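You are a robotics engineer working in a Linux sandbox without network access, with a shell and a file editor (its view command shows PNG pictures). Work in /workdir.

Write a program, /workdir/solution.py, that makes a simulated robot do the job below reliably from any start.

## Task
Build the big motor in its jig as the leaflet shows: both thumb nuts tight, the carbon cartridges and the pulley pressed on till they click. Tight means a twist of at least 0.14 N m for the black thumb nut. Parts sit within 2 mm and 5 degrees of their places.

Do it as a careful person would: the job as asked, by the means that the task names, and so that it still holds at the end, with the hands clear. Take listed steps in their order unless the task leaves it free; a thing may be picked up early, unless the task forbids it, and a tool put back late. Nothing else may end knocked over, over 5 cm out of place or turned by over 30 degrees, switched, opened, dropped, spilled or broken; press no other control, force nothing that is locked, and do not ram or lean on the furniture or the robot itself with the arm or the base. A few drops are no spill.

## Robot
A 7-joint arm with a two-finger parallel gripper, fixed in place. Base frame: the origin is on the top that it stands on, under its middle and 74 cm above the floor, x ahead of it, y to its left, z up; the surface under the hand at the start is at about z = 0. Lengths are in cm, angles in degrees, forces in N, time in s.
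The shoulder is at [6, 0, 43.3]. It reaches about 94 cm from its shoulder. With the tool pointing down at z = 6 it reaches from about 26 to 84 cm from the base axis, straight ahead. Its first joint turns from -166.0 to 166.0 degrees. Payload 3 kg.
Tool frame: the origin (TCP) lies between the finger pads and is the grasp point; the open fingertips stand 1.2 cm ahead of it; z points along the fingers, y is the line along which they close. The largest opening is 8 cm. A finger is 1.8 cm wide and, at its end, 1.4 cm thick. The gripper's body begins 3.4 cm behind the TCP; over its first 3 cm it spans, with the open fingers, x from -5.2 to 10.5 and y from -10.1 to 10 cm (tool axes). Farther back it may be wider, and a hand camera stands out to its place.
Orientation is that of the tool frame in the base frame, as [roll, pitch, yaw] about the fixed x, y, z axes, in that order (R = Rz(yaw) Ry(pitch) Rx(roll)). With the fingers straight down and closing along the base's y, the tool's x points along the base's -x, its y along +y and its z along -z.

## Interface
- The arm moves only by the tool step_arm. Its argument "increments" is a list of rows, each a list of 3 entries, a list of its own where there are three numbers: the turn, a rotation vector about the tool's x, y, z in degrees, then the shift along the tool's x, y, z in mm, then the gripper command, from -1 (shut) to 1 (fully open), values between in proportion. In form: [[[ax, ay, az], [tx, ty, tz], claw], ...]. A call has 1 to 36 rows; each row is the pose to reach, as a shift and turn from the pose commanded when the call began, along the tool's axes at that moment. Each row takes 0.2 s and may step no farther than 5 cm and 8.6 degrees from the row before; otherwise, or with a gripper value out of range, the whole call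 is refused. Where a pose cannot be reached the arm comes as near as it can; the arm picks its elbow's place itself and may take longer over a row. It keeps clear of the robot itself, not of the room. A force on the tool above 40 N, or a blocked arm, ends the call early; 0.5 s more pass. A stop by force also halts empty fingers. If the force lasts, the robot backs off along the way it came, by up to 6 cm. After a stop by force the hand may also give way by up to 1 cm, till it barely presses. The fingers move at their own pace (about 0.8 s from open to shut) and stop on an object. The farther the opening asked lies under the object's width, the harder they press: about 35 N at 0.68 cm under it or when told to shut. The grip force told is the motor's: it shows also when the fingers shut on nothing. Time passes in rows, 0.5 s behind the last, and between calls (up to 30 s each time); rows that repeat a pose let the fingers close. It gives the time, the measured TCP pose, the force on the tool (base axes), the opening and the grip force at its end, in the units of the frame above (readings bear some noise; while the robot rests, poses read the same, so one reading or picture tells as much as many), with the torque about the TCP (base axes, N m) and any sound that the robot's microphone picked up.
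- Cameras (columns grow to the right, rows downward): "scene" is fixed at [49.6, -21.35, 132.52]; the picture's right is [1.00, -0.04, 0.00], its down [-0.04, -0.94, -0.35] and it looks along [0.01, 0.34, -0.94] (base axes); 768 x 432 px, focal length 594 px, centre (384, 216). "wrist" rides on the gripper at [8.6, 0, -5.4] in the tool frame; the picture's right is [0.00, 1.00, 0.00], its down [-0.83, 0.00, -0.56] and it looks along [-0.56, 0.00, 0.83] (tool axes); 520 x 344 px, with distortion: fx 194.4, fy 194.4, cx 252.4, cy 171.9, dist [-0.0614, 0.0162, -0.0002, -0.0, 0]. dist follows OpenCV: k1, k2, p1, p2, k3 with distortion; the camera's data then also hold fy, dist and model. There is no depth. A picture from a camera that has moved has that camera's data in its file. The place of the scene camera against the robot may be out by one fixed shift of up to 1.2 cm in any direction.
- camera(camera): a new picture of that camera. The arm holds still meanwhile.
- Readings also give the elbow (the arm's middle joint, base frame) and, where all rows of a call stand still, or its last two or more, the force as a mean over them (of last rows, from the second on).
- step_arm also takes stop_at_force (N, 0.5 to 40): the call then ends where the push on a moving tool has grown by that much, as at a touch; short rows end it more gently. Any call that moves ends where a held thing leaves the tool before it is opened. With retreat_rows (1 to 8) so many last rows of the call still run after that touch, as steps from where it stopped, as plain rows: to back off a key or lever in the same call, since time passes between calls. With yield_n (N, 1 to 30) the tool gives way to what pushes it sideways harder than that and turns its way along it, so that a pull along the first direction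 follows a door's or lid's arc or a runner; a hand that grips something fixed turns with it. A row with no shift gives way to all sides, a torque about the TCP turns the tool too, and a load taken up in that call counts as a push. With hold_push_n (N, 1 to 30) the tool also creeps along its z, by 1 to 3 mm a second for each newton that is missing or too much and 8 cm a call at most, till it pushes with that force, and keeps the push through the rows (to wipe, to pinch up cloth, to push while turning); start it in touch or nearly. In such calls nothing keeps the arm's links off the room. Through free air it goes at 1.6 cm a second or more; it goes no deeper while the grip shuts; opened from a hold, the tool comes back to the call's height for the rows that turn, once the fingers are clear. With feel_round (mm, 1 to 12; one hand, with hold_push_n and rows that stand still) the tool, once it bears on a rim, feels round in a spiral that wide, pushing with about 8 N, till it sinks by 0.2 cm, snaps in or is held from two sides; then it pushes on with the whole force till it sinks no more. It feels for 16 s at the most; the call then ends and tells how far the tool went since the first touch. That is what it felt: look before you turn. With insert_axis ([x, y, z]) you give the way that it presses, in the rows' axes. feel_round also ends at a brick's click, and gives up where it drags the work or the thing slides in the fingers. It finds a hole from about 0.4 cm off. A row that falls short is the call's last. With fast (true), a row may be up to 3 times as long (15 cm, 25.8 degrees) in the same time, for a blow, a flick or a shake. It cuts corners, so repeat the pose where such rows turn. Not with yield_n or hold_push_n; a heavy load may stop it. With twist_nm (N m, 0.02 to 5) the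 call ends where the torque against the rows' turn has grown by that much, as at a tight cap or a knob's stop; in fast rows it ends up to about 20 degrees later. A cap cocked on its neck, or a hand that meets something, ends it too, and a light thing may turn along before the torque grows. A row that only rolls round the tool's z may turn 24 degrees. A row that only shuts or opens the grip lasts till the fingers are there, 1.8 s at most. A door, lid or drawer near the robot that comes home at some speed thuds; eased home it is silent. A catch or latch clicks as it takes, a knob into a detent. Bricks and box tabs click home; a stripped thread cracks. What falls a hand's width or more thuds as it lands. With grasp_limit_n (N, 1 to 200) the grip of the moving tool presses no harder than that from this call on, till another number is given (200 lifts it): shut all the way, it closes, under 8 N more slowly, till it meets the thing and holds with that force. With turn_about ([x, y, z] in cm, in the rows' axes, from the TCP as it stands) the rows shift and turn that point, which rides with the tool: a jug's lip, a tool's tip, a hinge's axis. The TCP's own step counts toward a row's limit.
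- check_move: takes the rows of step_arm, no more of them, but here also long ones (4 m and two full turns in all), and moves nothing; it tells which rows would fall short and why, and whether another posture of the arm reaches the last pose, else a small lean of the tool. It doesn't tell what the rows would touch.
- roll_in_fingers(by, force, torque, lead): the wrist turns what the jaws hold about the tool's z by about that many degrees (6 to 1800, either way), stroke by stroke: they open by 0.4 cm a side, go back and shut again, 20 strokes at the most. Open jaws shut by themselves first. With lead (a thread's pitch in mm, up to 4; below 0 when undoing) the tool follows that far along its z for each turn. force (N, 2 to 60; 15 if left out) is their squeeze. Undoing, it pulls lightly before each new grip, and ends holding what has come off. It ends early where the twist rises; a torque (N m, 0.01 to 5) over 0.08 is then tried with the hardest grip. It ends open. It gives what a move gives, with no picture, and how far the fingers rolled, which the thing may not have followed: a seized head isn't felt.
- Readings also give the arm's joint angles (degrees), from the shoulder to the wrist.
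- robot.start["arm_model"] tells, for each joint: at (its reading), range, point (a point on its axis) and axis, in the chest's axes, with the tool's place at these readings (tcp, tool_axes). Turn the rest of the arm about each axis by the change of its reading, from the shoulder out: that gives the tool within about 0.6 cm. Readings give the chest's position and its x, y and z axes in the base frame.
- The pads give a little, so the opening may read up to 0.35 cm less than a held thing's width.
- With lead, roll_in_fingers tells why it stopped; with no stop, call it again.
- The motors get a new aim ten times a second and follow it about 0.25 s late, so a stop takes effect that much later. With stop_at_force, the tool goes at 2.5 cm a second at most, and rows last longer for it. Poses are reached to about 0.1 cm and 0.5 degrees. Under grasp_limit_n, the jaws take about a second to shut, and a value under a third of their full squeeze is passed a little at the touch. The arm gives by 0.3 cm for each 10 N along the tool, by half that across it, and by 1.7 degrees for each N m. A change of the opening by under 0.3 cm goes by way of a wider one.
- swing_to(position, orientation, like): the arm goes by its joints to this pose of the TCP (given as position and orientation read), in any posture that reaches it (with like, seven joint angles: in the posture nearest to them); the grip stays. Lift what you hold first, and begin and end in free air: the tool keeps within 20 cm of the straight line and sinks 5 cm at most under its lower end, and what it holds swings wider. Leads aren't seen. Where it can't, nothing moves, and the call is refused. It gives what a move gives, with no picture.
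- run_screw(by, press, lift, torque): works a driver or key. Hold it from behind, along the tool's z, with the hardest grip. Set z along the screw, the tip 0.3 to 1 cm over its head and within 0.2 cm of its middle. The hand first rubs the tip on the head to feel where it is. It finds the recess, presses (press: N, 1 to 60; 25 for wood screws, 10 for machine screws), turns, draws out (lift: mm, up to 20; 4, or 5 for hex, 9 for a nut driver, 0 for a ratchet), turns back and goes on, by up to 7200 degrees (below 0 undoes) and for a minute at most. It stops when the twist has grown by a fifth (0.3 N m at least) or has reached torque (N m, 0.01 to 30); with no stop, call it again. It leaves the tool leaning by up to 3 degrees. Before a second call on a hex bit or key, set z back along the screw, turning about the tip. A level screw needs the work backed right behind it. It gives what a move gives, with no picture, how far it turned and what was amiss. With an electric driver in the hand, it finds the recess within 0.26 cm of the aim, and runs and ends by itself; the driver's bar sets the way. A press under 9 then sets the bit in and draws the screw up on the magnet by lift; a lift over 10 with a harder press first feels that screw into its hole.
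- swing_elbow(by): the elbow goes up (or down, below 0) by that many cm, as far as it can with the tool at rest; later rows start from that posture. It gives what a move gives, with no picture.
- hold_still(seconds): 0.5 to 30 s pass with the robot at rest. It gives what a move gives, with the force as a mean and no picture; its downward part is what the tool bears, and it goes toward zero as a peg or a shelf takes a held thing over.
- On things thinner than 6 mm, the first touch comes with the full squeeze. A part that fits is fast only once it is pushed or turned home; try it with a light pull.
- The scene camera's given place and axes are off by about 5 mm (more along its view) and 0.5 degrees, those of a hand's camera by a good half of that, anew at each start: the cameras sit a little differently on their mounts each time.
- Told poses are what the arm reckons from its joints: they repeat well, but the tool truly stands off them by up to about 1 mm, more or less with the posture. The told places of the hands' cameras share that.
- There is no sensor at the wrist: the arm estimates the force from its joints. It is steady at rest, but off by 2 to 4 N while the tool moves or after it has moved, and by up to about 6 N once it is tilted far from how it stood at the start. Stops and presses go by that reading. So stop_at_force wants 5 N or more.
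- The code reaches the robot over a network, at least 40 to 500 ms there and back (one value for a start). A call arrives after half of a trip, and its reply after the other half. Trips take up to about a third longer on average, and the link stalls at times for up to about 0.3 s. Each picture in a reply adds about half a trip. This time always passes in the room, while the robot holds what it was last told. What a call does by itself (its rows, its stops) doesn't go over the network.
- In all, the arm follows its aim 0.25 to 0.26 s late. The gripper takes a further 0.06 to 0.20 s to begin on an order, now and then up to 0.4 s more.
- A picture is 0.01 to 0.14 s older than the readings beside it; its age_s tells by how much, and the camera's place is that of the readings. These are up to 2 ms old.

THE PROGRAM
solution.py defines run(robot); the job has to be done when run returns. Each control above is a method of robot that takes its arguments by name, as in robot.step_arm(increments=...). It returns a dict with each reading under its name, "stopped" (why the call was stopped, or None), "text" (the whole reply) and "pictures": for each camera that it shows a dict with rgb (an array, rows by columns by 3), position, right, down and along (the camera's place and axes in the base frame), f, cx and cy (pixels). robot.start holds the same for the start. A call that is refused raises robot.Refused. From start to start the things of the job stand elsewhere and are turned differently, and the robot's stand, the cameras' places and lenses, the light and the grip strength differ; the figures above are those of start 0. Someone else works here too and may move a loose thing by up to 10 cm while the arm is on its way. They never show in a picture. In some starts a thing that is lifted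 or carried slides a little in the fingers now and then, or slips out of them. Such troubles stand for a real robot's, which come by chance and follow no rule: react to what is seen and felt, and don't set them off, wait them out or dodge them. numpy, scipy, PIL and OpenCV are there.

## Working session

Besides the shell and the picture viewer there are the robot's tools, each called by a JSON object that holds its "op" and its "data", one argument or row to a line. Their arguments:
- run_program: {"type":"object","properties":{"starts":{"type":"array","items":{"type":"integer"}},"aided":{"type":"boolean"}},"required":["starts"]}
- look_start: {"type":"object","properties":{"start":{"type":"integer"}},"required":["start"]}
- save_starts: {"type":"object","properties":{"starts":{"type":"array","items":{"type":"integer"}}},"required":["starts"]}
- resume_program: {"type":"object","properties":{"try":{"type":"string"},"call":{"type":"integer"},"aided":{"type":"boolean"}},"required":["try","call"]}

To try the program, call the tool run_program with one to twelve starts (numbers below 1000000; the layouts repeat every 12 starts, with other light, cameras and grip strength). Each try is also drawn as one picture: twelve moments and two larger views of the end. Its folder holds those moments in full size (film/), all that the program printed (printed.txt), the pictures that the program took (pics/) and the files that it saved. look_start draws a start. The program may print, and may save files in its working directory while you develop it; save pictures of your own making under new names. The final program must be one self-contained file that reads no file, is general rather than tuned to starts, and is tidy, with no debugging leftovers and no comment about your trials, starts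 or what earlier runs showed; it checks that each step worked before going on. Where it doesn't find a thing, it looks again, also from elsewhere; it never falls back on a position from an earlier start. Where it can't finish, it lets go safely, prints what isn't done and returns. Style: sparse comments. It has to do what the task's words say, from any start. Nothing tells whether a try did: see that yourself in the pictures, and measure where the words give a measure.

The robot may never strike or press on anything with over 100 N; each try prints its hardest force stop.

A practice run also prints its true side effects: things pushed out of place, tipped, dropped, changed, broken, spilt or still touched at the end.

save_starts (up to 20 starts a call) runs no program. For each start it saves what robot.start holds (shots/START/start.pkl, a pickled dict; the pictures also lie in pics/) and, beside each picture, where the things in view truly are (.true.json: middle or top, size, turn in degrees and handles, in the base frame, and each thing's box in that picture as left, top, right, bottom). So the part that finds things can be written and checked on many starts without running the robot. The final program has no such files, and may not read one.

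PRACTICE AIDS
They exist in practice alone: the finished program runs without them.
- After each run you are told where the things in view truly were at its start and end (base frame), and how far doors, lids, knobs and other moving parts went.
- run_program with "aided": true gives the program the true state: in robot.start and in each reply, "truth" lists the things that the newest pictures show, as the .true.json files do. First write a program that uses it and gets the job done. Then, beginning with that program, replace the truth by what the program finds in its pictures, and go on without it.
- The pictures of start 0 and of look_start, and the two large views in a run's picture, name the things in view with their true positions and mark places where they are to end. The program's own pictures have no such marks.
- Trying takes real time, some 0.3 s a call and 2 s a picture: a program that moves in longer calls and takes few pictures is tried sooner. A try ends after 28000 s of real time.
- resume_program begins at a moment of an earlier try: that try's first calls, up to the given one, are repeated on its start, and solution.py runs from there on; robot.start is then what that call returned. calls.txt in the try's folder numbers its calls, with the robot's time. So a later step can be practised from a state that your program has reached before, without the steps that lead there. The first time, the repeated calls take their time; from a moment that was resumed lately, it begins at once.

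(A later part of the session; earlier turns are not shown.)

```bash
cd /workdir; ls; wc -l src/*; cat dev/mk.sh dev/final.sh; cat src/h_build.py
```

```text
__pycache__
dev
pics
runs
shots
solution.py
src
start0
   310 src/a_geom.py
   190 src/b_models.py
   191 src/c_view.py
   110 src/d_room.py
   420 src/e_find.py
   334 src/f_arm.py
   269 src/g_plan.py
   693 src/h_build.py
  2517 total
#!/bin/bash
# dev build; optional argument: state file to resume from
cd /workdir; cat src/*.py dev/tail.py > solution.py
[ -n "$1" ] && sed -i "s#^RESUME = None#RESUME = '/workdir/$1'#" solution.py
[ -n "$2" ] && sed -i "s#^LAST = 99#LAST = $2#" solution.py
python3 -m py_compile solution.py && python3 -m pyflakes solution.py 2>/dev/null | head; date
#!/bin/bash
cd /workdir; cat src/*.py | grep -v '#dev$' > solution.py; python3 -m py_compile solution.py && wc -l solution.py; date


# ---------------------------------------------------------------- keeping track of the parts

class Lookout:
    SHIFTS = [(-.35, [6]), (0, [3, 6, 9, 12, 15, 19, 24]), (.25, [4, 8, 14, 24]),
              (.5, [6, 14, 24]), (.75, [6]), (1, [6])]

    def __init__(self, arm):
        self.arm, self.room, self.leads = arm, arm.room, []

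    def see(self, point, distance, yaw, pitch):
        """A list with the view of this point, empty if there is no way to get one."""
        if self.arm.wound():
            self.arm.unwind()
        goal = self.arm.vantage(point, distance, yaw, pitch)
        if goal is None:
            return []
        self.arm.opening = 8.
        self.arm.travel(goal, exact=False)
        return [self.arm.look()]

    def find_jig(self):
        arm, room, views = self.arm, self.room, []
        for azimuths in ((-15, 25), (5, -50), (60, 95), (-85, -20)):
            for azimuth in azimuths:
                R = pointing(azimuth, 30)
                eye = arm.kinematics.shoulder * (1, 1, 0) + rot(Z * azimuth) @ (45, 0, 60)
                arm.travel(Pose(eye - R @ arm.lens.p, R), exact=False)
                views.append(arm.look())
            found = find_jig(views)
            if found:
                room.set_jig(found[0])
                room.wood, azimuth = found[1], arm.kinematics.polar(room.jig)[0]
                close = [view for yaw, pitch, distance in ((150, 25, 19), (100, 0, 17), (50, 30, 20), (0, 5, 17),
                                                           (-50, 25, 17), (-90, 0, 17))
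                         for view in self.see(room.jig(Z * 4), distance, azimuth + yaw, pitch)]
                jig = close and calibrate(close, room.jig, arm.lens, room.before(room.fixed[0]))
                if jig:
                    room.set_jig(jig)
                    return close
        raise Trouble("the jig wasn't found")

    def survey(self, turn=0, views=(), afresh=False):
        jig, views = self.room.jig, list(views)
        for x, y in ((-27, -7), (-9, -7), (9, -7), (28, -7), (28, 12), (9, 12), (-9, 12), (-27, 12)):
            views += self.see(jig((x, y, BOARD_TOP)), 24, jig.yaw + 90 + turn, 20)
        if afresh:
            self.room.parts = [k for k in self.room.parts if k.fitted]
        self.notice(views)

    def forget(self, thing, place):
        self.room.parts.remove(thing)
        self.leads.append(place)

    def notice(self, views, least=.12):
        """Forget the loose parts that these views show to be gone, and search them for any that are missing."""
        finder = Finder(self.room, views)
        for thing in self.room.loose():
            if finder.nearest(thing.middle):
                finder.single_out(thing)
                if finder.judge(thing).seen > .7 and thing.quality < least:
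                    note(' gone', thing.kind.name, thing.middle, thing.quality, thing.seen)  #dev
                    self.forget(thing, thing.middle)
        if any(map(self.room.lacks, KIT)):
            finder.cover()
            for thing in finder.search():
                note(' found', thing.kind.name, thing.middle, angle(thing.pose.axis, Z), thing.quality)  #dev
                self.leads = [k for k in self.leads if norm((k - thing.middle)[:2]) > 11]

    def follow_leads(self):
        """Look round the places where parts were last seen."""
        while self.leads and any(map(self.room.lacks, KIT)):
            spot = self.leads.pop() * (1, 1, 0) + Z * BOARD_TOP
            azimuth = self.arm.kinematics.polar(Pose(spot))[0]
            self.notice([view for yaw in (70, 0) for view in self.see(spot, 24, azimuth + yaw, 15)])
        self.leads = []

    def find(self, kind):
        self.follow_leads()
        if {k.doubtful for k in self.room.loose(kind)} == {True}:
            self.survey(30)
        for turn in (-60, 50, -150):
            if not self.room.loose(kind):
                self.survey(turn, afresh=turn == 50)
            if not self.room.loose(kind):
                self.hunt(kind, turn / 3)
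        if not self.room.loose(kind):
            raise Lost(f"no {kind.name} was found")
        return min(self.room.loose(kind), key=lambda k: norm(k.middle - self.room.jig.p) + 100 * k.misses)

    def examine(self, thing, views, lenient=False):
        """Correct a part's pose from close views, the last of which has to show it; tells whether it does.
        A lenient look allows for glare, which can take a part's colour."""
        self.notice(views[-1:], -.25 if lenient else .12)
        if thing not in self.room.parts:
            return False
        finder, others = Finder(self.room, views), self.room.before(thing)
        finder.single_out(thing)
        self.room.parts.remove(thing)
        best = finder.study(thing)
        pose = refine(thing.shape, best.pose, views[-1:], [.07, .07, .02, .1, .1, 1], others=others,
                      reaches=(2, 1.5, 1.5))
        hits = agreement(thing.shape, pose, views[-1:], others)
        note(' exam', pose.p - thing.pose.p, 'tilt', angle(pose.axis, Z), 'q', best.quality, 'h', best.share, hits.sum() / (len(hits) + 1e-9), len(hits), 'last', pose.p - best.pose.p)  #dev
        if best.quality < .12 or hits.sum() < .25 * len(hits):
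            self.leads.append(thing.middle)
            return False
        thing.pose, thing.hits, thing.quality = pose, best.hits, best.quality
        self.room.parts.append(thing)
        return True

    def anchor(self, view, *without):
        """The jig as this view shows it."""
        room = self.room
        members = [(k.shape, room.jig.inv() @ k.pose) for k in room.parts if k.fitted and k not in without]
        others = [room.fixed[1], *without] + ([self.arm.load()] if room.held else [])
        return refine(Group([(BELL, Pose())] + members, Z * 6), room.jig, [view], [.08, .08, .04, .05, .05, .3],
                      others=lambda _: others, reaches=(2.5, 2, 1.5))

    def check_grip(self, view):
        """Find how the held part sits in the fingers, allowing for its having slid or swung."""
        tool, load = self.arm.tool, self.arm.load()
        others, (across, closing, _) = self.room.before(load), tool.R.T
        down, colouring = unit(closing * closing[2] - Z), Colouring(view, load, others(view))

        def fit(pose, spread, prior=None):
            return refine(load.shape, pose, [view], spread, tool.R, others, (3, 2, 1.5, 1.5), prior, .12)

        def merit(pose):
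            hits, move = agreement(load.shape, pose, [view], others, .12), pose(load.shape.middle) - load.middle
            slide = move @ down
            doubt = (3 * norm(move - slide * down) ** 2 + max(.1 * min(slide, .3), -.4 * slide)
                     + .01 * pose.gap(load.pose)[1])
            return hits.sum() / (len(hits) + 10) + .8 * colouring.match(pose) - doubt

        poses = [fit(load.pose.moved(k), [.1, .07, .05, .8, 1.5, 2.5], load.pose)
                 for k in (Z * 0, .13 * across, -.13 * across, .1 * closing, -.1 * closing)]
        for slide, swings in self.SHIFTS:
            poses += [fit(load.pose.turned(k * closing, tool(Z * .5)).moved(slide * down), [.1, .05, .15, .6, 3, 1.5])
                      for k in (0, *swings, *np.negative(swings))]
        pose = max(poses, key=merit)
        note(' inhand', merit(pose), colouring.match(pose), (pose(load.shape.middle) - load.middle) @ tool.R, rotvec(pose.R @ load.pose.R.T) @ tool.R, 'w', self.arm.width)  #dev
        self.arm.in_hand = tool.inv() @ pose
        fitted(self.room.held.kind, pose)  #dev

    def shows_in_place(self, thing, view):
        """Whether the view shows a part at its place in the motor."""
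        place, others = self.anchor(view, thing) @ self.room.jig.inv() @ thing.pose, self.room.before(thing)
        poses = [refine(thing.shape, place.moved(Z * k), [view], [.07, .07, .15, 1, 1, 2], others=others)
                 for k in (0, .4, .8)]
        hits = [agreement(thing.shape, k, [view], others) for k in poses]
        shares = [k.sum() / (len(k) + 5) for k in hits]
        note(' verify', len(hits[0]), *[x for p, s in zip(poses, shares) for x in (p.p - place.p, s)], 'q', quality_of(self.room, thing, view))  #dev
        fitted(thing.kind, poses[np.argmax(shares)]); truth_of(self.arm, thing)  #dev
        return len(hits[0]) >= 25 and shares[0] > max(.35, max(shares) - .08) and poses[0].p[2] < place.p[2] + .22

    def confirms(self, thing):
        """Whether a part has stayed in its place."""
        azimuth = self.arm.kinematics.polar(thing.pose)[0]
        others = (view for yaw in (110, -40, 35) for view in self.see(thing.middle, 14, azimuth + yaw, 15))
        return any(self.shows_in_place(thing, k) for k in itertools.chain([self.arm.look()], others))

    def hunt(self, kind, turn=0):
        """Look for a part that may be caught in any way on the motor."""
        spot, azimuth = self.room.jig(Z * 6), self.arm.kinematics.polar(self.room.jig)[0] + turn
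        views = [k for yaw in (160, 90, 20, -60) for k in self.see(spot, 17, azimuth + yaw, 10)]
        self.notice(views)
        thing = Finder(self.room, views).hunt(kind, spot) if self.room.lacks(kind) else None
        note(' hunt', *([thing.middle, angle(thing.pose.axis, Z), thing.quality, thing.share] if thing else []))  #dev
        if thing:
            self.room.parts.append(thing)


# ---------------------------------------------------------------- fitting one part

class Step:
    """`place` is the part's pose in the jig; it begins to engage at height `entry`. It is let go `short` of its place
    by a hand that leans by `lean` at most or, where that can't be done, by any hand `early` short of it."""
    slack = .2

    def __init__(self, name, kind, place, entry, lean, short=0., early=None):
        self.name, self.kind, self.place, self.entry = name, kind, place, entry - place.p[2]
        self.lean, self.short, self.early = lean, short, short if early is None else early

    def site(self, arm, thing, strict):
        goal = (arm.room.jig @ self.place).moved(Z * (self.short if strict else self.early))
        return Site(arm, thing, self.kind.stances(goal, flips=False), self.lean if strict else 66,
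                    plays=(.7,), upward=True)

    def do(self, builder):
        arm, (thing, site, stance) = builder.arm, builder.fetch(self)
        seating = Seating(builder, self, site, stance)
        for _ in range(5):
            seating.align()
            if self.lower(seating):
                break
        else:
            raise Trouble(f"the {self.kind.name} doesn't go in")
        self.push(seating)
        arm.let_go(seating.stance.opening)
        thing.pose, thing.fitted = arm.room.jig @ self.place, True
        self.finish(seating, thing)
        arm.withdraw()
        if not self.worked(seating, thing):
            builder.lookout.forget(thing, thing.middle)
            builder.lookout.hunt(self.kind)
            raise Trouble(f"the {self.kind.name} isn't in its place")

    def lower(self, seating):
        return seating.insert(self.slack)

    def push(self, seating):
        pass

    def finish(self, seating, thing):
        pass

    def worked(self, seating, thing):
        return seating.lookout.confirms(thing)


class PoleStep(Step):
    def lower(self, seating):
        """Land on the outer rim of the slot and rub inward until the piece drops in, by three millimetres."""
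        arm, (side, out, _) = seating.arm, seating.goal.R.T
        arm.settle(seating.tool(.65).moved(.22 * out))
        arm.feel(seating.tool(.05).moved(.22 * out), 6, .1)
        landed, level = seating.height(), arm.tool.p[2]
        for shift in (.1, .03, -.04, -.11, -.18, -.25):
            centre = seating.tool(max(landed - .18, -.1)).moved(shift * out)
            arm.follow([centre.moved(k * side) for k in (0, .15, -.15, 0)], step=.08, hold=1)
            note('  slide', shift, landed, seating.height())  #dev
            if seating.height() < max(landed - .12, .08):
                break
        arm.resync()
        arm.feel(arm.aim.moved(-Z * (seating.height() + .25)), 10, .1)
        note('  drop', level - arm.tool.p[2])  #dev
        return seating.is_down(.3 if level - arm.tool.p[2] > .23 else .12)


class BearingStep(Step):
    slack = .4

    def finish(self, seating, thing):
        seating.press(thing, 1.05, 15)


class ClickStep(Step):
    slack = .65

    def push(self, seating):
        for force in (15, 25) if seating.short < .1 else ():
            if not seating.clicked():
                seating.arm.resync()
                seating.arm.feel(seating.tool(-.8), force, .1)
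                note('  push', force, seating.height(), seating.arm.force)  #dev

    def finish(self, seating, thing):
        for force in (25, 34):
            if not seating.clicked():
                seating.press(thing, 0., force)

    def worked(self, seating, thing):
        return seating.clicked()


class Seating:
    """Brings the held part into its place."""

    def __init__(self, builder, step, site, stance):
        self.arm, self.lookout, self.room, self.step, self.site = builder.arm, builder.lookout, builder.room, step, site
        self.stance, self.jig, self.clicks, self.entered = stance, self.room.jig, self.arm.clicks, False
        self.short, self.offset = stance.pose.p[2] - (self.jig @ step.place).p[2], np.zeros(3)

    @property
    def goal(self):
        return (self.jig @ self.room.jig.inv() @ self.stance.pose).moved(self.offset - Z * self.short)

    def tool(self, height):
        return self.goal.moved(Z * height) @ self.arm.in_hand.inv()

    def height(self):
        return self.arm.load().pose.p[2] - self.goal.p[2]

    def clicked(self):
        return self.arm.clicks > self.clicks

    def sight(self):
        """Find the held part and the motor in one picture, so that the camera's errors cancel."""
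        view = self.arm.look()
        self.lookout.check_grip(view)
        self.jig = self.lookout.anchor(view)
        note(' anchor', (self.jig.p - self.room.jig.p) @ self.arm.tool.R, wrap(self.jig.yaw - self.room.jig.yaw))  #dev
        anchored(self.jig, self.arm)  #dev
        return view

    def follow_shaft(self, view):
        """Until the upper bearing is in, the shaft can lean a little."""
< truncated lines 327-403 >
...  arm.fingers(opening + 1)
            arm.travel(goal.moved(Z * 3))
        arm.go(goal.moved(Z * 1.1), step=.5)
        arm.fingers(opening)
        arm.settle(goal.moved(Z * .9))
        arm.feel(goal.moved(-Z * (.2 + force / 30)), force, .1)
        note('  press', arm.tool.p - goal.p, arm.force)  #dev
        arm.shift(Z * .9, step=.5)
        arm.resync()
        arm.fingers(opening + 1)


class Tightening:
    """Runs a thumb nut down its rod in strokes and draws it tight."""
    PITCH, RUN, SWING, STROKE, TWIST = .08, .5, 50., 102., .2

    def __init__(self, name, x):
        self.name, self.x = name, x

    def do(self, builder):
        arm, jig = builder.arm, builder.room.jig
        nut = min((k for k in builder.room.parts if k.fitted and k.kind is NUT),
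                  key=lambda k: norm(k.pose.p - jig((self.x, 0, 10))))
        yaw = min((jig.yaw, jig.yaw + 180), key=lambda k: abs(arm.kinematics.polar(Pose(jig.p, pointing(k)))[5] - 45))

        def hand(turn, lift=0.):
            rise = max(0., nut.pose.p[2] - builder.room.jig.p[2] - NUT_SEAT)
            return Pose(jig((self.x, 0, NUT_SEAT + 1.8 + rise + lift)), pointing(yaw - turn))

        arm.opening = 3.
        arm.travel(hand(0, 3.5))
        jig = builder.lookout.anchor(arm.look())
        arm.go(hand(-self.SWING, 3.5))
        arm.settle(hand(-self.SWING, 1.2))
        arm.reach(hand(-self.SWING))
        arm.settle(hand(-self.SWING))
        for _ in range(18):
            self.spin(arm, yaw)
            nut.pose = nut.pose.moved(-Z * 3 * self.STROKE / 360 * self.PITCH)
            arm.resync(.5)
            arm.go(hand(-self.SWING))
            if nut.pose.p[2] < builder.room.jig.p[2] + NUT_SEAT - .03 and self.draw_tight(arm, hand):
                break
        else:
            raise Trouble("the thumb nut doesn't come tight")
        nut.pose = builder.room.jig @ at(self.x, 0, NUT_SEAT)
        arm.withdraw()

    def spin(self, arm, yaw):
        """Three light strokes; a nut that is down just slips in the fingers."""
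        turns, rows = np.linspace(-self.SWING, self.STROKE - self.SWING, 6), []
        for opening, way in ((1.7, turns), (2.7, turns[::-1])) * 3:
            arm.opening = opening
            rows += [arm.row(Pose(arm.aim.p, pointing(yaw - k))) for k in way]
        reply = arm.read(arm.robot.step_arm(increments=rows, grasp_limit_n=200))
        if reply["stopped"]:
            arm.resync()
            raise Trouble("the fingers met something at the thumb nut")

    def draw_tight(self, arm, hand):
        """One firm stroke. A tight nut stands, prises the pads apart with its corners and resists the twist."""
        def twist(turn):
            arm.go(Pose(arm.aim.p, hand(turn).R), hold=1)
            return arm.reply["ft_torque"][2]

        arm.settle(hand(-self.SWING))
        idle = np.mean([twist(k) for k in (-46, -42, -38, -34)])
        arm.fingers(0, 33.)
        widths, twists, tight = [arm.width], [], False
        for turn in range(-28, 57, 6) if arm.width > 1.5 else ():
            twists.append(twist(turn) - idle)
            widths.append(arm.width)
            tight = arm.width > min(widths) + .04 and np.mean(twists[-3:]) > self.TWIST
            if tight:
                break
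        note('  tight', tight, idle, np.array(twists), np.array(widths))  #dev
        arm.fingers(2.7)
        arm.resync(.5)
        if not tight:
            arm.go(hand(-self.SWING))
        return tight


SHAFT_TOP, NUT_SEAT = 12.97, 9.4
STEPS = [BearingStep("lower bearing", BEARING, at(z=2.9), 3.3, 20, .2),
         PoleStep("blue pole piece", BLUE_POLE, at(z=2.8, yaw=180), 3.3, 15),
         PoleStep("red pole piece", RED_POLE, at(z=2.8), 3.3, 15),
         Step("armature", ARMATURE, at(z=2.05), 5., 50),
         Step("spacer", SPACER, at(z=7.8), SHAFT_TOP, 30, early=4.),
         Step("housing", HOUSING, at(z=2.4), 7.8, 25, 1.45),
         Step("end plate", PLATE, at(z=8.4), ROD_TOP, 25),
         BearingStep("upper bearing", BEARING, at(z=9.4), SHAFT_TOP, 20, .2),
         Step("first thumb nut", NUT, at(-ROD_X, 0, NUT_SEAT + Tightening.RUN), ROD_TOP, 30),
         Step("second thumb nut", NUT, at(ROD_X, 0, NUT_SEAT + Tightening.RUN), ROD_TOP, 30),
         Tightening("first thumb nut tight", -ROD_X),
         Tightening("second thumb nut tight", ROD_X),
         ClickStep("first carbon cartridge", CARTRIDGE, at(0, 2.04, 7.8), 9.4, 30, early=.6),
         ClickStep("second carbon cartridge", CARTRIDGE, at(0, -2.04, 7.8), 9.4, 30, early=.6),
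         Step("impeller", IMPELLER, at(z=10.1), SHAFT_TOP, 30, early=1.8),
         ClickStep("pulley", PULLEY, at(z=11.9), SHAFT_TOP, 30, early=.4)]


# ---------------------------------------------------------------- the whole job

class Builder:
    SIDES = (105, -15, 45, 150, -60, 75)

    def __init__(self, robot):
        self.room = Room()
        self.arm = Arm(robot, self.room)
        self.lookout, self.failures = Lookout(self.arm), 0

    def options(self, thing, step):
        """Where the part could be taken next, the most welcome first, and whether that is its place in the motor."""
        arm, upright = self.arm, [k for k in thing.kind.stands if k[2, 2] > .9]
        yield step.site(arm, thing, True), True
        for rest in upright if thing.moves < 4 else []:
            yield from ((k, False) for k in stages(arm, thing, rest))
        yield step.site(arm, thing, False), True
        others = [k for k in thing.kind.rests if not any(np.allclose(k, stand) for stand in thing.kind.stands)]
        for rest in thing.kind.stands[len(upright):] + [k for k in others[::-1] if k[2, 2] < .9]:
            yield from ((k, False) for k in stages(arm, thing, rest))

    def plan(self, thing, step):
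        here = Site(self.arm, thing, thing.kind.stances(thing.pose))
        for site, final in self.options(thing, step):
            stances = choose(here, site)
            if stances:
                note(' plan', final, 'w', stances[0].grasp.hold.width, 'ov', stances[0].grasp.overlap, *[x for k in stances for x in ('lean', angle(k.tool.axis, -Z) * np.sign(k.tool.R[2, 0]), k.cost)], stances[1].pose.p)  #dev
                return *stances, site, final
        return None

    def drag(self, thing):
        """Press lightly on a part that the fingers can't get round, and draw it to where there is more room."""
        arm, plan = self.arm, way_out(self.arm, thing)
        if not plan:
            raise Trouble(f"the {thing.kind.name} can't be gripped where it is")
        tool, shift = plan
        note(' drag', tool.p, tool.axis, shift)  #dev
        arm.opening = 0.
        arm.travel(tool.moved(Z * 2.5))
        arm.feel(tool.moved(Z * max(-1.2, self.room.floor(thing.middle) + 1.5 - tool.p[2])), 5, .15)
        begin = arm.tool.p
        arm.shift(-Z * .12)
        arm.feel(arm.aim.moved(shift), 15, .3)
        thing.pose = thing.pose.moved((arm.tool.p - begin) * (1, 1, 0))
        note(' dragged', begin - tool.p, arm.tool.p - begin, arm.force)  #dev
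        arm.withdraw()

    def hover(self, thing, stance):
        """Where the hand waits before it goes in."""
        rise = max(2.5, thing.pose(thing.shape.hull)[:, 2].max() - stance.tool.p[2] + 2)
        return stance.tool.moved(stance.way * min(rise / stance.way[2], max(rise, 6.5)))

    def size_up(self, thing):
        """Close views of a part: one if it plainly stands upright, else several. None if they leave doubt."""
        azimuth, views = self.arm.kinematics.polar(thing.pose)[0], []
        for count, pitch in enumerate((15, -10, -10)):
            view = self.lookout.see(thing.middle, 16, azimuth + self.SIDES[(self.failures + count) % 6], pitch)
            if view and all(view[0].camera.gap(k.camera)[0] > 3 for k in views):
                views += view
                if not self.lookout.examine(thing, views):
                    return None
                if thing.share > (.45 if count else .5) and thing.kind.lies(thing.pose) and not self.room.raises(thing):
                    if count or abs(thing.pose.axis[2]) > .99 and not self.failures:
                        break
        if views and thing.share < .42 and thing.quality < .4 and not thing.doubtful:
            note(' weak', thing.share, thing.quality)  #dev
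            thing.misses += 1
            return None
        return views

    def approach(self, thing, step):
        """Look at the part from the side and from where the hand waits; gives the plan, or None to try again."""
        arm, views = self.arm, self.size_up(thing)
        for _ in range(0 if views is None else 3):
            plan = self.plan(thing, step)
            if not plan:
                if thing.misses:
                    self.drag(thing)
                return None
            begin, end, site, final = plan
            arm.opening = min(8., begin.opening + 1.5 * (begin.way[2] > .9))
            arm.travel(self.hover(thing, begin))
            if not self.lookout.examine(thing, views + [arm.look()], lenient=self.failures > 1):
                return None
            planned, begin.pose = begin.pose, thing.kind.nearest(thing.pose, begin.pose)
            if planned.gap(begin.pose)[0] < .35 and planned.gap(begin.pose)[1] < 6:
                return plan
        return None

    def pick(self, thing, stance):
        arm, width = self.arm, stance.grasp.hold.width
        thing.pose, arm.opening = stance.pose, stance.opening
        hover = self.hover(thing, stance)
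        arm.go(hover, hold=2)
        try:
            arm.reach(stance.tool)
            if abs(arm.tool.p - stance.tool.p).max() > .1:
                arm.settle(stance.tool)
            arm.fingers(0, thing.kind.squeeze)
            note(' grip', arm.tool.p - stance.tool.p, arm.width, width, arm.force)  #dev
            if not width - .45 < arm.width < width + .3:
                raise Trouble(f"the fingers missed the {thing.kind.name}")
        except Trouble:
            arm.fingers(stance.opening)
            arm.go(hover, step=1.)
            raise
        arm.take(thing)
        arm.carry(arm.aim.moved(hover.p - stance.tool.p), step=1.5)

    def put_down(self, stance, site):
        arm, thing = self.arm, self.room.held
        above = stance.way * min(3 / stance.way[2], 6.5)
        arm.travel(stance.pose.moved(above) @ arm.in_hand.inv())
        self.lookout.check_grip(arm.look())
        grasp = Grasp(arm.in_hand.inv(), stance.grasp.hold, stance.grasp.overlap)
        if grasp.pose.gap(stance.grasp.pose)[1] > 5:
            stance = site.stance(grasp) or Stance(stance.tool @ arm.in_hand, grasp, stance.opening, stance.way, 0)
            above = stance.way * min(3 / stance.way[2], 6.5)
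            arm.travel(stance.pose.moved(above) @ arm.in_hand.inv())
        goal = stance.pose @ arm.in_hand.inv()
        arm.go(goal.moved(.25 * above), step=1.)
        arm.feel(goal.moved(-Z * .5), 5, .1)
        note(' put', arm.tool.p - goal.p, arm.force)  #dev
        arm.resync()
        thing.pose, thing.moves = arm.load().pose, thing.moves + 1
        arm.let_go(stance.opening)
        arm.shift(self.hover(thing, stance).p - stance.tool.p, step=1.)

    def fetch(self, step):
        """Take the part in a grip that suits its place, putting it down on the way where that is needed."""
        thing = None
        for _ in range(12):
            if thing not in self.room.parts or thing.doubtful:
                thing = self.lookout.find(step.kind)
            try:
                plan = self.approach(thing, step)
                if plan:
                    begin, end, site, final = plan
                    self.pick(thing, begin)
                    self.failures = 0
                    if final:
                        return thing, site, end
                    self.put_down(end, site)
                    continue
            except Trouble:
                self.failures, thing.misses = self.failures + 1, thing.misses + 1
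                raise
            self.failures, thing.misses = self.failures + 1, thing.misses + 1
        raise Trouble(f"the {step.kind.name} couldn't be picked up")

    def recover(self):
        """Get the hand empty and clear after something went wrong."""
        arm, thing, self.room.held = self.arm, self.room.held, None
        arm.resync()
        arm.go(arm.aim, hold=4)
        if thing and arm.width < arm.held_width / 2:
            self.lookout.forget(thing, arm.tool.p)
        else:
            self.room.held = thing
        arm.withdraw()
        if self.room.held:
            grasp = Grasp(arm.in_hand.inv(), Hold(0, 1, arm.width + .1), 1.)
            for site in (site for rest in thing.kind.stands for site in stages(arm, thing, rest)):
                stance = site.stance(grasp)
                if stance:
                    return self.put_down(stance, site)
            spot = free_spots(arm, thing)[0]
            pose = thing.kind.resting(arm.load().pose.R, spot[:2], self.room.floor(spot))
            self.put_down(Stance(pose, grasp, min(8., arm.width + 1.2), Z, 0), Site(arm, thing, [pose]))

    def set_down(self):
        """The last resort: lower what is held straight down until it rests on something, and let go."""
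        arm, thing = self.arm, self.room.held
        arm.resync()
        if thing:
            arm.feel(arm.aim.moved(-Z * arm.aim.p[2]), 8, .4)
            arm.resync()
            self.lookout.forget(thing, arm.tool.p)
            arm.let_go(min(8., arm.width + 1.2))
        arm.withdraw()

    def make_safe(self):
        for way in [self.recover] * 3 + [self.set_down] * 2:
            try:
                return way()
            except Exception as trouble:
                note('TROUBLE clearing', repr(trouble), '' if isinstance(trouble, Trouble) else traceback.format_exc()[-700:])  #dev
                print(f"While clearing the hand: {trouble}.")

    def attempt(self, step):
        for _ in range(8):
            try:
                mark(self, step)  #dev
                step.do(self)
                return True
            except Exception as trouble:
                print(f"{step.name}: {trouble}.")
                if not isinstance(trouble, Trouble): note('CRASH', traceback.format_exc()[-900:])  #dev
                note('TROUBLE', trouble, self.arm.reply['t'], tail(self.arm.reply), self.arm.reply['joint angles'])  #dev
                self.make_safe()
                if isinstance(trouble, Lost):
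                    break
        return False


def run(robot):
    builder, to_do = Builder(robot), list(STEPS)
    try:
        builder.lookout.survey(views=builder.lookout.find_jig())
        while to_do and builder.attempt(to_do[0]):
            to_do.pop(0)
        builder.arm.withdraw(CEILING + 12)
    except (Trouble, robot.Refused) as trouble:
        print(f"Stopped: {trouble}.")
        builder.make_safe()
    print("Not done: " + ", ".join(k.name for k in to_do) if to_do else "The motor is built.")
```

```bash
cd /workdir; sed -n 322,410p src/h_build.py; cat src/d_room.py
```

```text
        clear = max(top + .9 - self.goal.p[2], entry + .8)
        if not self.entered:
            arm.travel(self.tool(clear))
            view = self.sight()
            if self.adapt():
                arm.travel(self.tool(clear))
                view = self.sight()
        if self.entered or clear > entry + 1.5:
            arm.resync()
            if self.entered:
                arm.go(self.tool(self.height() + .3), step=.5)
            else:
                arm.settle(self.tool(clear))
            arm.reach(self.tool(entry + .8))
            view = self.sight()
        if self.step.kind in (SPACER, BEARING):
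            self.follow_shaft(view)
        self.entered = True
        arm.settle(self.tool(entry + .5))
        arm.settle(self.tool(entry + .2))

    def is_down(self, slack):
        self.sight()
        note('  down?', self.height() - self.short, slack)  #dev
        return self.height() < self.short + slack

    def insert(self, slack):
        """Lower the part; where it catches, rub it round in small circles until it goes on."""
        arm, bottom = self.arm, self.short or -.3
        arm.feel(self.tool(bottom), 7, .2)
        for _ in range(4):
            caught = self.height()
            note('  stop', caught - self.short, arm.force)  #dev
            if caught < self.short + slack:
                break
            for radius, begin in itertools.product((.07, .14, .21), (0, 120, 240)):
                centre = self.tool(caught - .2)
                arm.follow([centre.moved(rot(Z * (begin + k)) @ X * radius) for k in (0, 40, 80, 120)])
                if self.height() < caught - .13:
                    break
            else:
                break
            note('  rubbed', radius, begin)  #dev
            arm.resync()
            arm.feel(arm.aim.moved(Z * (bottom - self.height())), 7, .2)
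        return self.is_down(slack)

    def press(self, thing, opening, force):
        """Press on the part's top with the fingertips."""
        arm, top = self.arm, self.goal(Z * thing.shape.height) - self.offset
        goal = upright_hand(arm, top + Z * 1.2, opening, thing)
        arm.shift(Z * max(0., top[2] + 2.3 - arm.tool.p[2]), step=.5)
        if arm.aim.gap(goal)[1] > 4:
            arm.withdraw()
            arm.fingers(opening + 1)
            arm.travel(goal.moved(Z * 3))
        arm.go(goal.moved(Z * 1.1), step=.5)
        arm.fingers(opening)
        arm.settle(goal.moved(Z * .9))
        arm.feel(goal.moved(-Z * (.2 + force / 30)), force, .1)
        note('  press', arm.tool.p - goal.p, arm.force)  #dev
        arm.shift(Z * .9, step=.5)
        arm.resync()
        arm.fingers(opening + 1)


class Tightening:
    """Runs a thumb nut down its rod in strokes and draws it tight."""
    PITCH, RUN, SWING, STROKE, TWIST = .08, .5, 50., 102., .2

    def __init__(self, name, x):
        self.name, self.x = name, x

    def do(self, builder):
        arm, jig = builder.arm, builder.room.jig
        nut = min((k for k in builder.room.parts if k.fitted and k.kind is NUT),
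                  key=lambda k: norm(k.pose.p - jig((self.x, 0, 10))))
        yaw = min((jig.yaw, jig.yaw + 180), key=lambda k: abs(arm.kinematics.polar(Pose(jig.p, pointing(k)))[5] - 45))

        def hand(turn, lift=0.):
            rise = max(0., nut.pose.p[2] - builder.room.jig.p[2] - NUT_SEAT)
            return Pose(jig((self.x, 0, NUT_SEAT + 1.8 + rise + lift)), pointing(yaw - turn))

        arm.opening = 3.
        arm.travel(hand(0, 3.5))
        jig = builder.lookout.anchor(arm.look())
        arm.go(hand(-self.SWING, 3.5))
        arm.settle(hand(-self.SWING, 1.2))
        arm.reach(hand(-self.SWING))


# ---------------------------------------------------------------- what stands where

class Thing:
    def __init__(self, shape, pose, kind=None):
        self.shape, self.pose, self.kind = shape, pose, kind
        self.fitted, self.moves, self.misses, self.hits = False, 0, 0, np.zeros(0)

    @property
    def middle(self):
        return self.pose(self.shape.middle)

    @property
    def share(self):
        """How much of the part's edges the last fit found where they should be."""
        return self.hits.sum() / max(len(self.hits), 1)

    @property
    def doubtful(self):
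        return self.misses > 1


class Room:
    def __init__(self):
        self.jig, self.parts, self.fixed, self.held = None, [], [], None
        self.solids = [(STAND, Pose()), (PEDESTAL, Pose())]

    def set_jig(self, jig):
        self.jig = jig
        self.fixed = [Thing(BELL, jig)] + [Thing(shape, jig @ pose) for shape, pose in FIXTURES]
        self.solids = self.solids[:2] + [(k, jig) for k in (LEAFLET, *RAGS)]

    def things(self, *without):
        return [k for k in self.fixed + self.parts if k is not self.held and k not in without]

    def loose(self, kind=None):
        return [k for k in self.parts if not k.fitted and k is not self.held and kind in (None, k.kind)]

    def lacks(self, kind):
        return sum(k.kind is kind and not k.doubtful for k in self.parts) < KIT[kind]

    def floor(self, P, margin=0.):
        """Height of the board or the table under these points."""
        if self.jig is None:
            return np.full(np.shape(P)[:-1], BOARD_TOP)
        inside = BOARD.distance(self.jig.local(P) * (1, 1, 0)) < margin
        return self.jig.p[2] + BOARD_TOP * inside

    def gap(self, new):
        """How far a part would keep off the other things; below zero it reaches into one."""
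        P = new.pose(new.shape.cloud)
        return min((k.shape.distance(k.pose.local(P)).min() for k in self.things(new)
                    if norm(k.middle - new.middle) < k.shape.radius + new.shape.radius + 1), default=1.)

    def has_room_for(self, new):
        return self.gap(new) > -.3

    def supports(self, thing):
        """Whether the part touches the ground or some other thing."""
        P = thing.pose(thing.shape.hull)
        sunk, above = ((P[:, 2] - self.floor(P, margin)).min() for margin in (-.3, .3))
        return sunk > -.3 and (above < .25 or self.gap(thing) < .3)

    def raises(self, thing):
        """Whether the part rests on something other than the ground."""
        return bool(thing.pose(thing.shape.hull)[:, 2].min() > self.floor(thing.middle, 2) + .5)

    def before(self, thing):
        return lambda view: self.in_the_way(view.camera.p, thing.middle, thing.shape.radius, thing)

    def in_the_way(self, eye, point, radius, *without):
        """The things that may hide something of a ball at this point."""
        ray, found = unit(eye - point), []
        for thing in self.things(*without):
            along = max(0., (thing.middle - point) @ ray)
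            if norm(thing.middle - point - along * ray) < radius + thing.shape.radius:
                found.append(thing)
        return found


class Obstacles:
    """All that the hand could touch near a place, for quick tests."""
    RIMS = {k: k.rims(.7) for k in (BOARD, STAND, PEDESTAL, LEAFLET, *RAGS)}

    def __init__(self, room, near, reach=20., without=(), extra=()):
        self.room = room
        clouds = [k.pose(k.shape.cloud) for k in room.things(*without) + list(extra)]
        clouds += [pose(self.RIMS[solid]) for solid, pose in room.solids]
        edge = room.jig(self.RIMS[BOARD]) if room.jig else np.zeros((0, 3))
        self.cloud, self.edge = (P[np.linalg.norm((P - near)[:, :2], axis=1) < reach]
                                 for P in (np.vstack(clouds), edge))

    def ground(self, tool, width):
        """How far the hand keeps off the table and the board; its body needs a little more than the fingers."""
        tips, body, Q = tool(finger_corners(width)), tool(BODY_CORNERS), tool.local(self.edge)
        tips, body = ((P[:, 2] - self.room.floor(P, .1)).min() for P in (tips, body))
        return min(tips, finger_distance(Q, width) - .1, body - .15, body_distance(Q) - .2)

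    def gaps(self, tool, width, sweep=(Z * 0,)):
        """How far the fingers and the hand's body keep off, with the hand shifted by each of `sweep`."""
        sweep = np.array(sweep)[:, None]
        Q = tool.local(self.cloud - sweep).reshape(-1, 3)
        tips, body = finger_distance(Q, width), body_distance(Q)
        corners = (tool(np.vstack([finger_corners(width), BODY_CORNERS])) + sweep).reshape(-1, 3)
        return tips, min(body, *[solid.distance(pose.local(corners)).min() for solid, pose in self.room.solids])

    def room_for(self, shape, pose):
        Q = pose.local(self.cloud)
        return shape.distance(Q[np.linalg.norm(Q - shape.middle, axis=1) < shape.radius + 4]).min(initial=4.)
```

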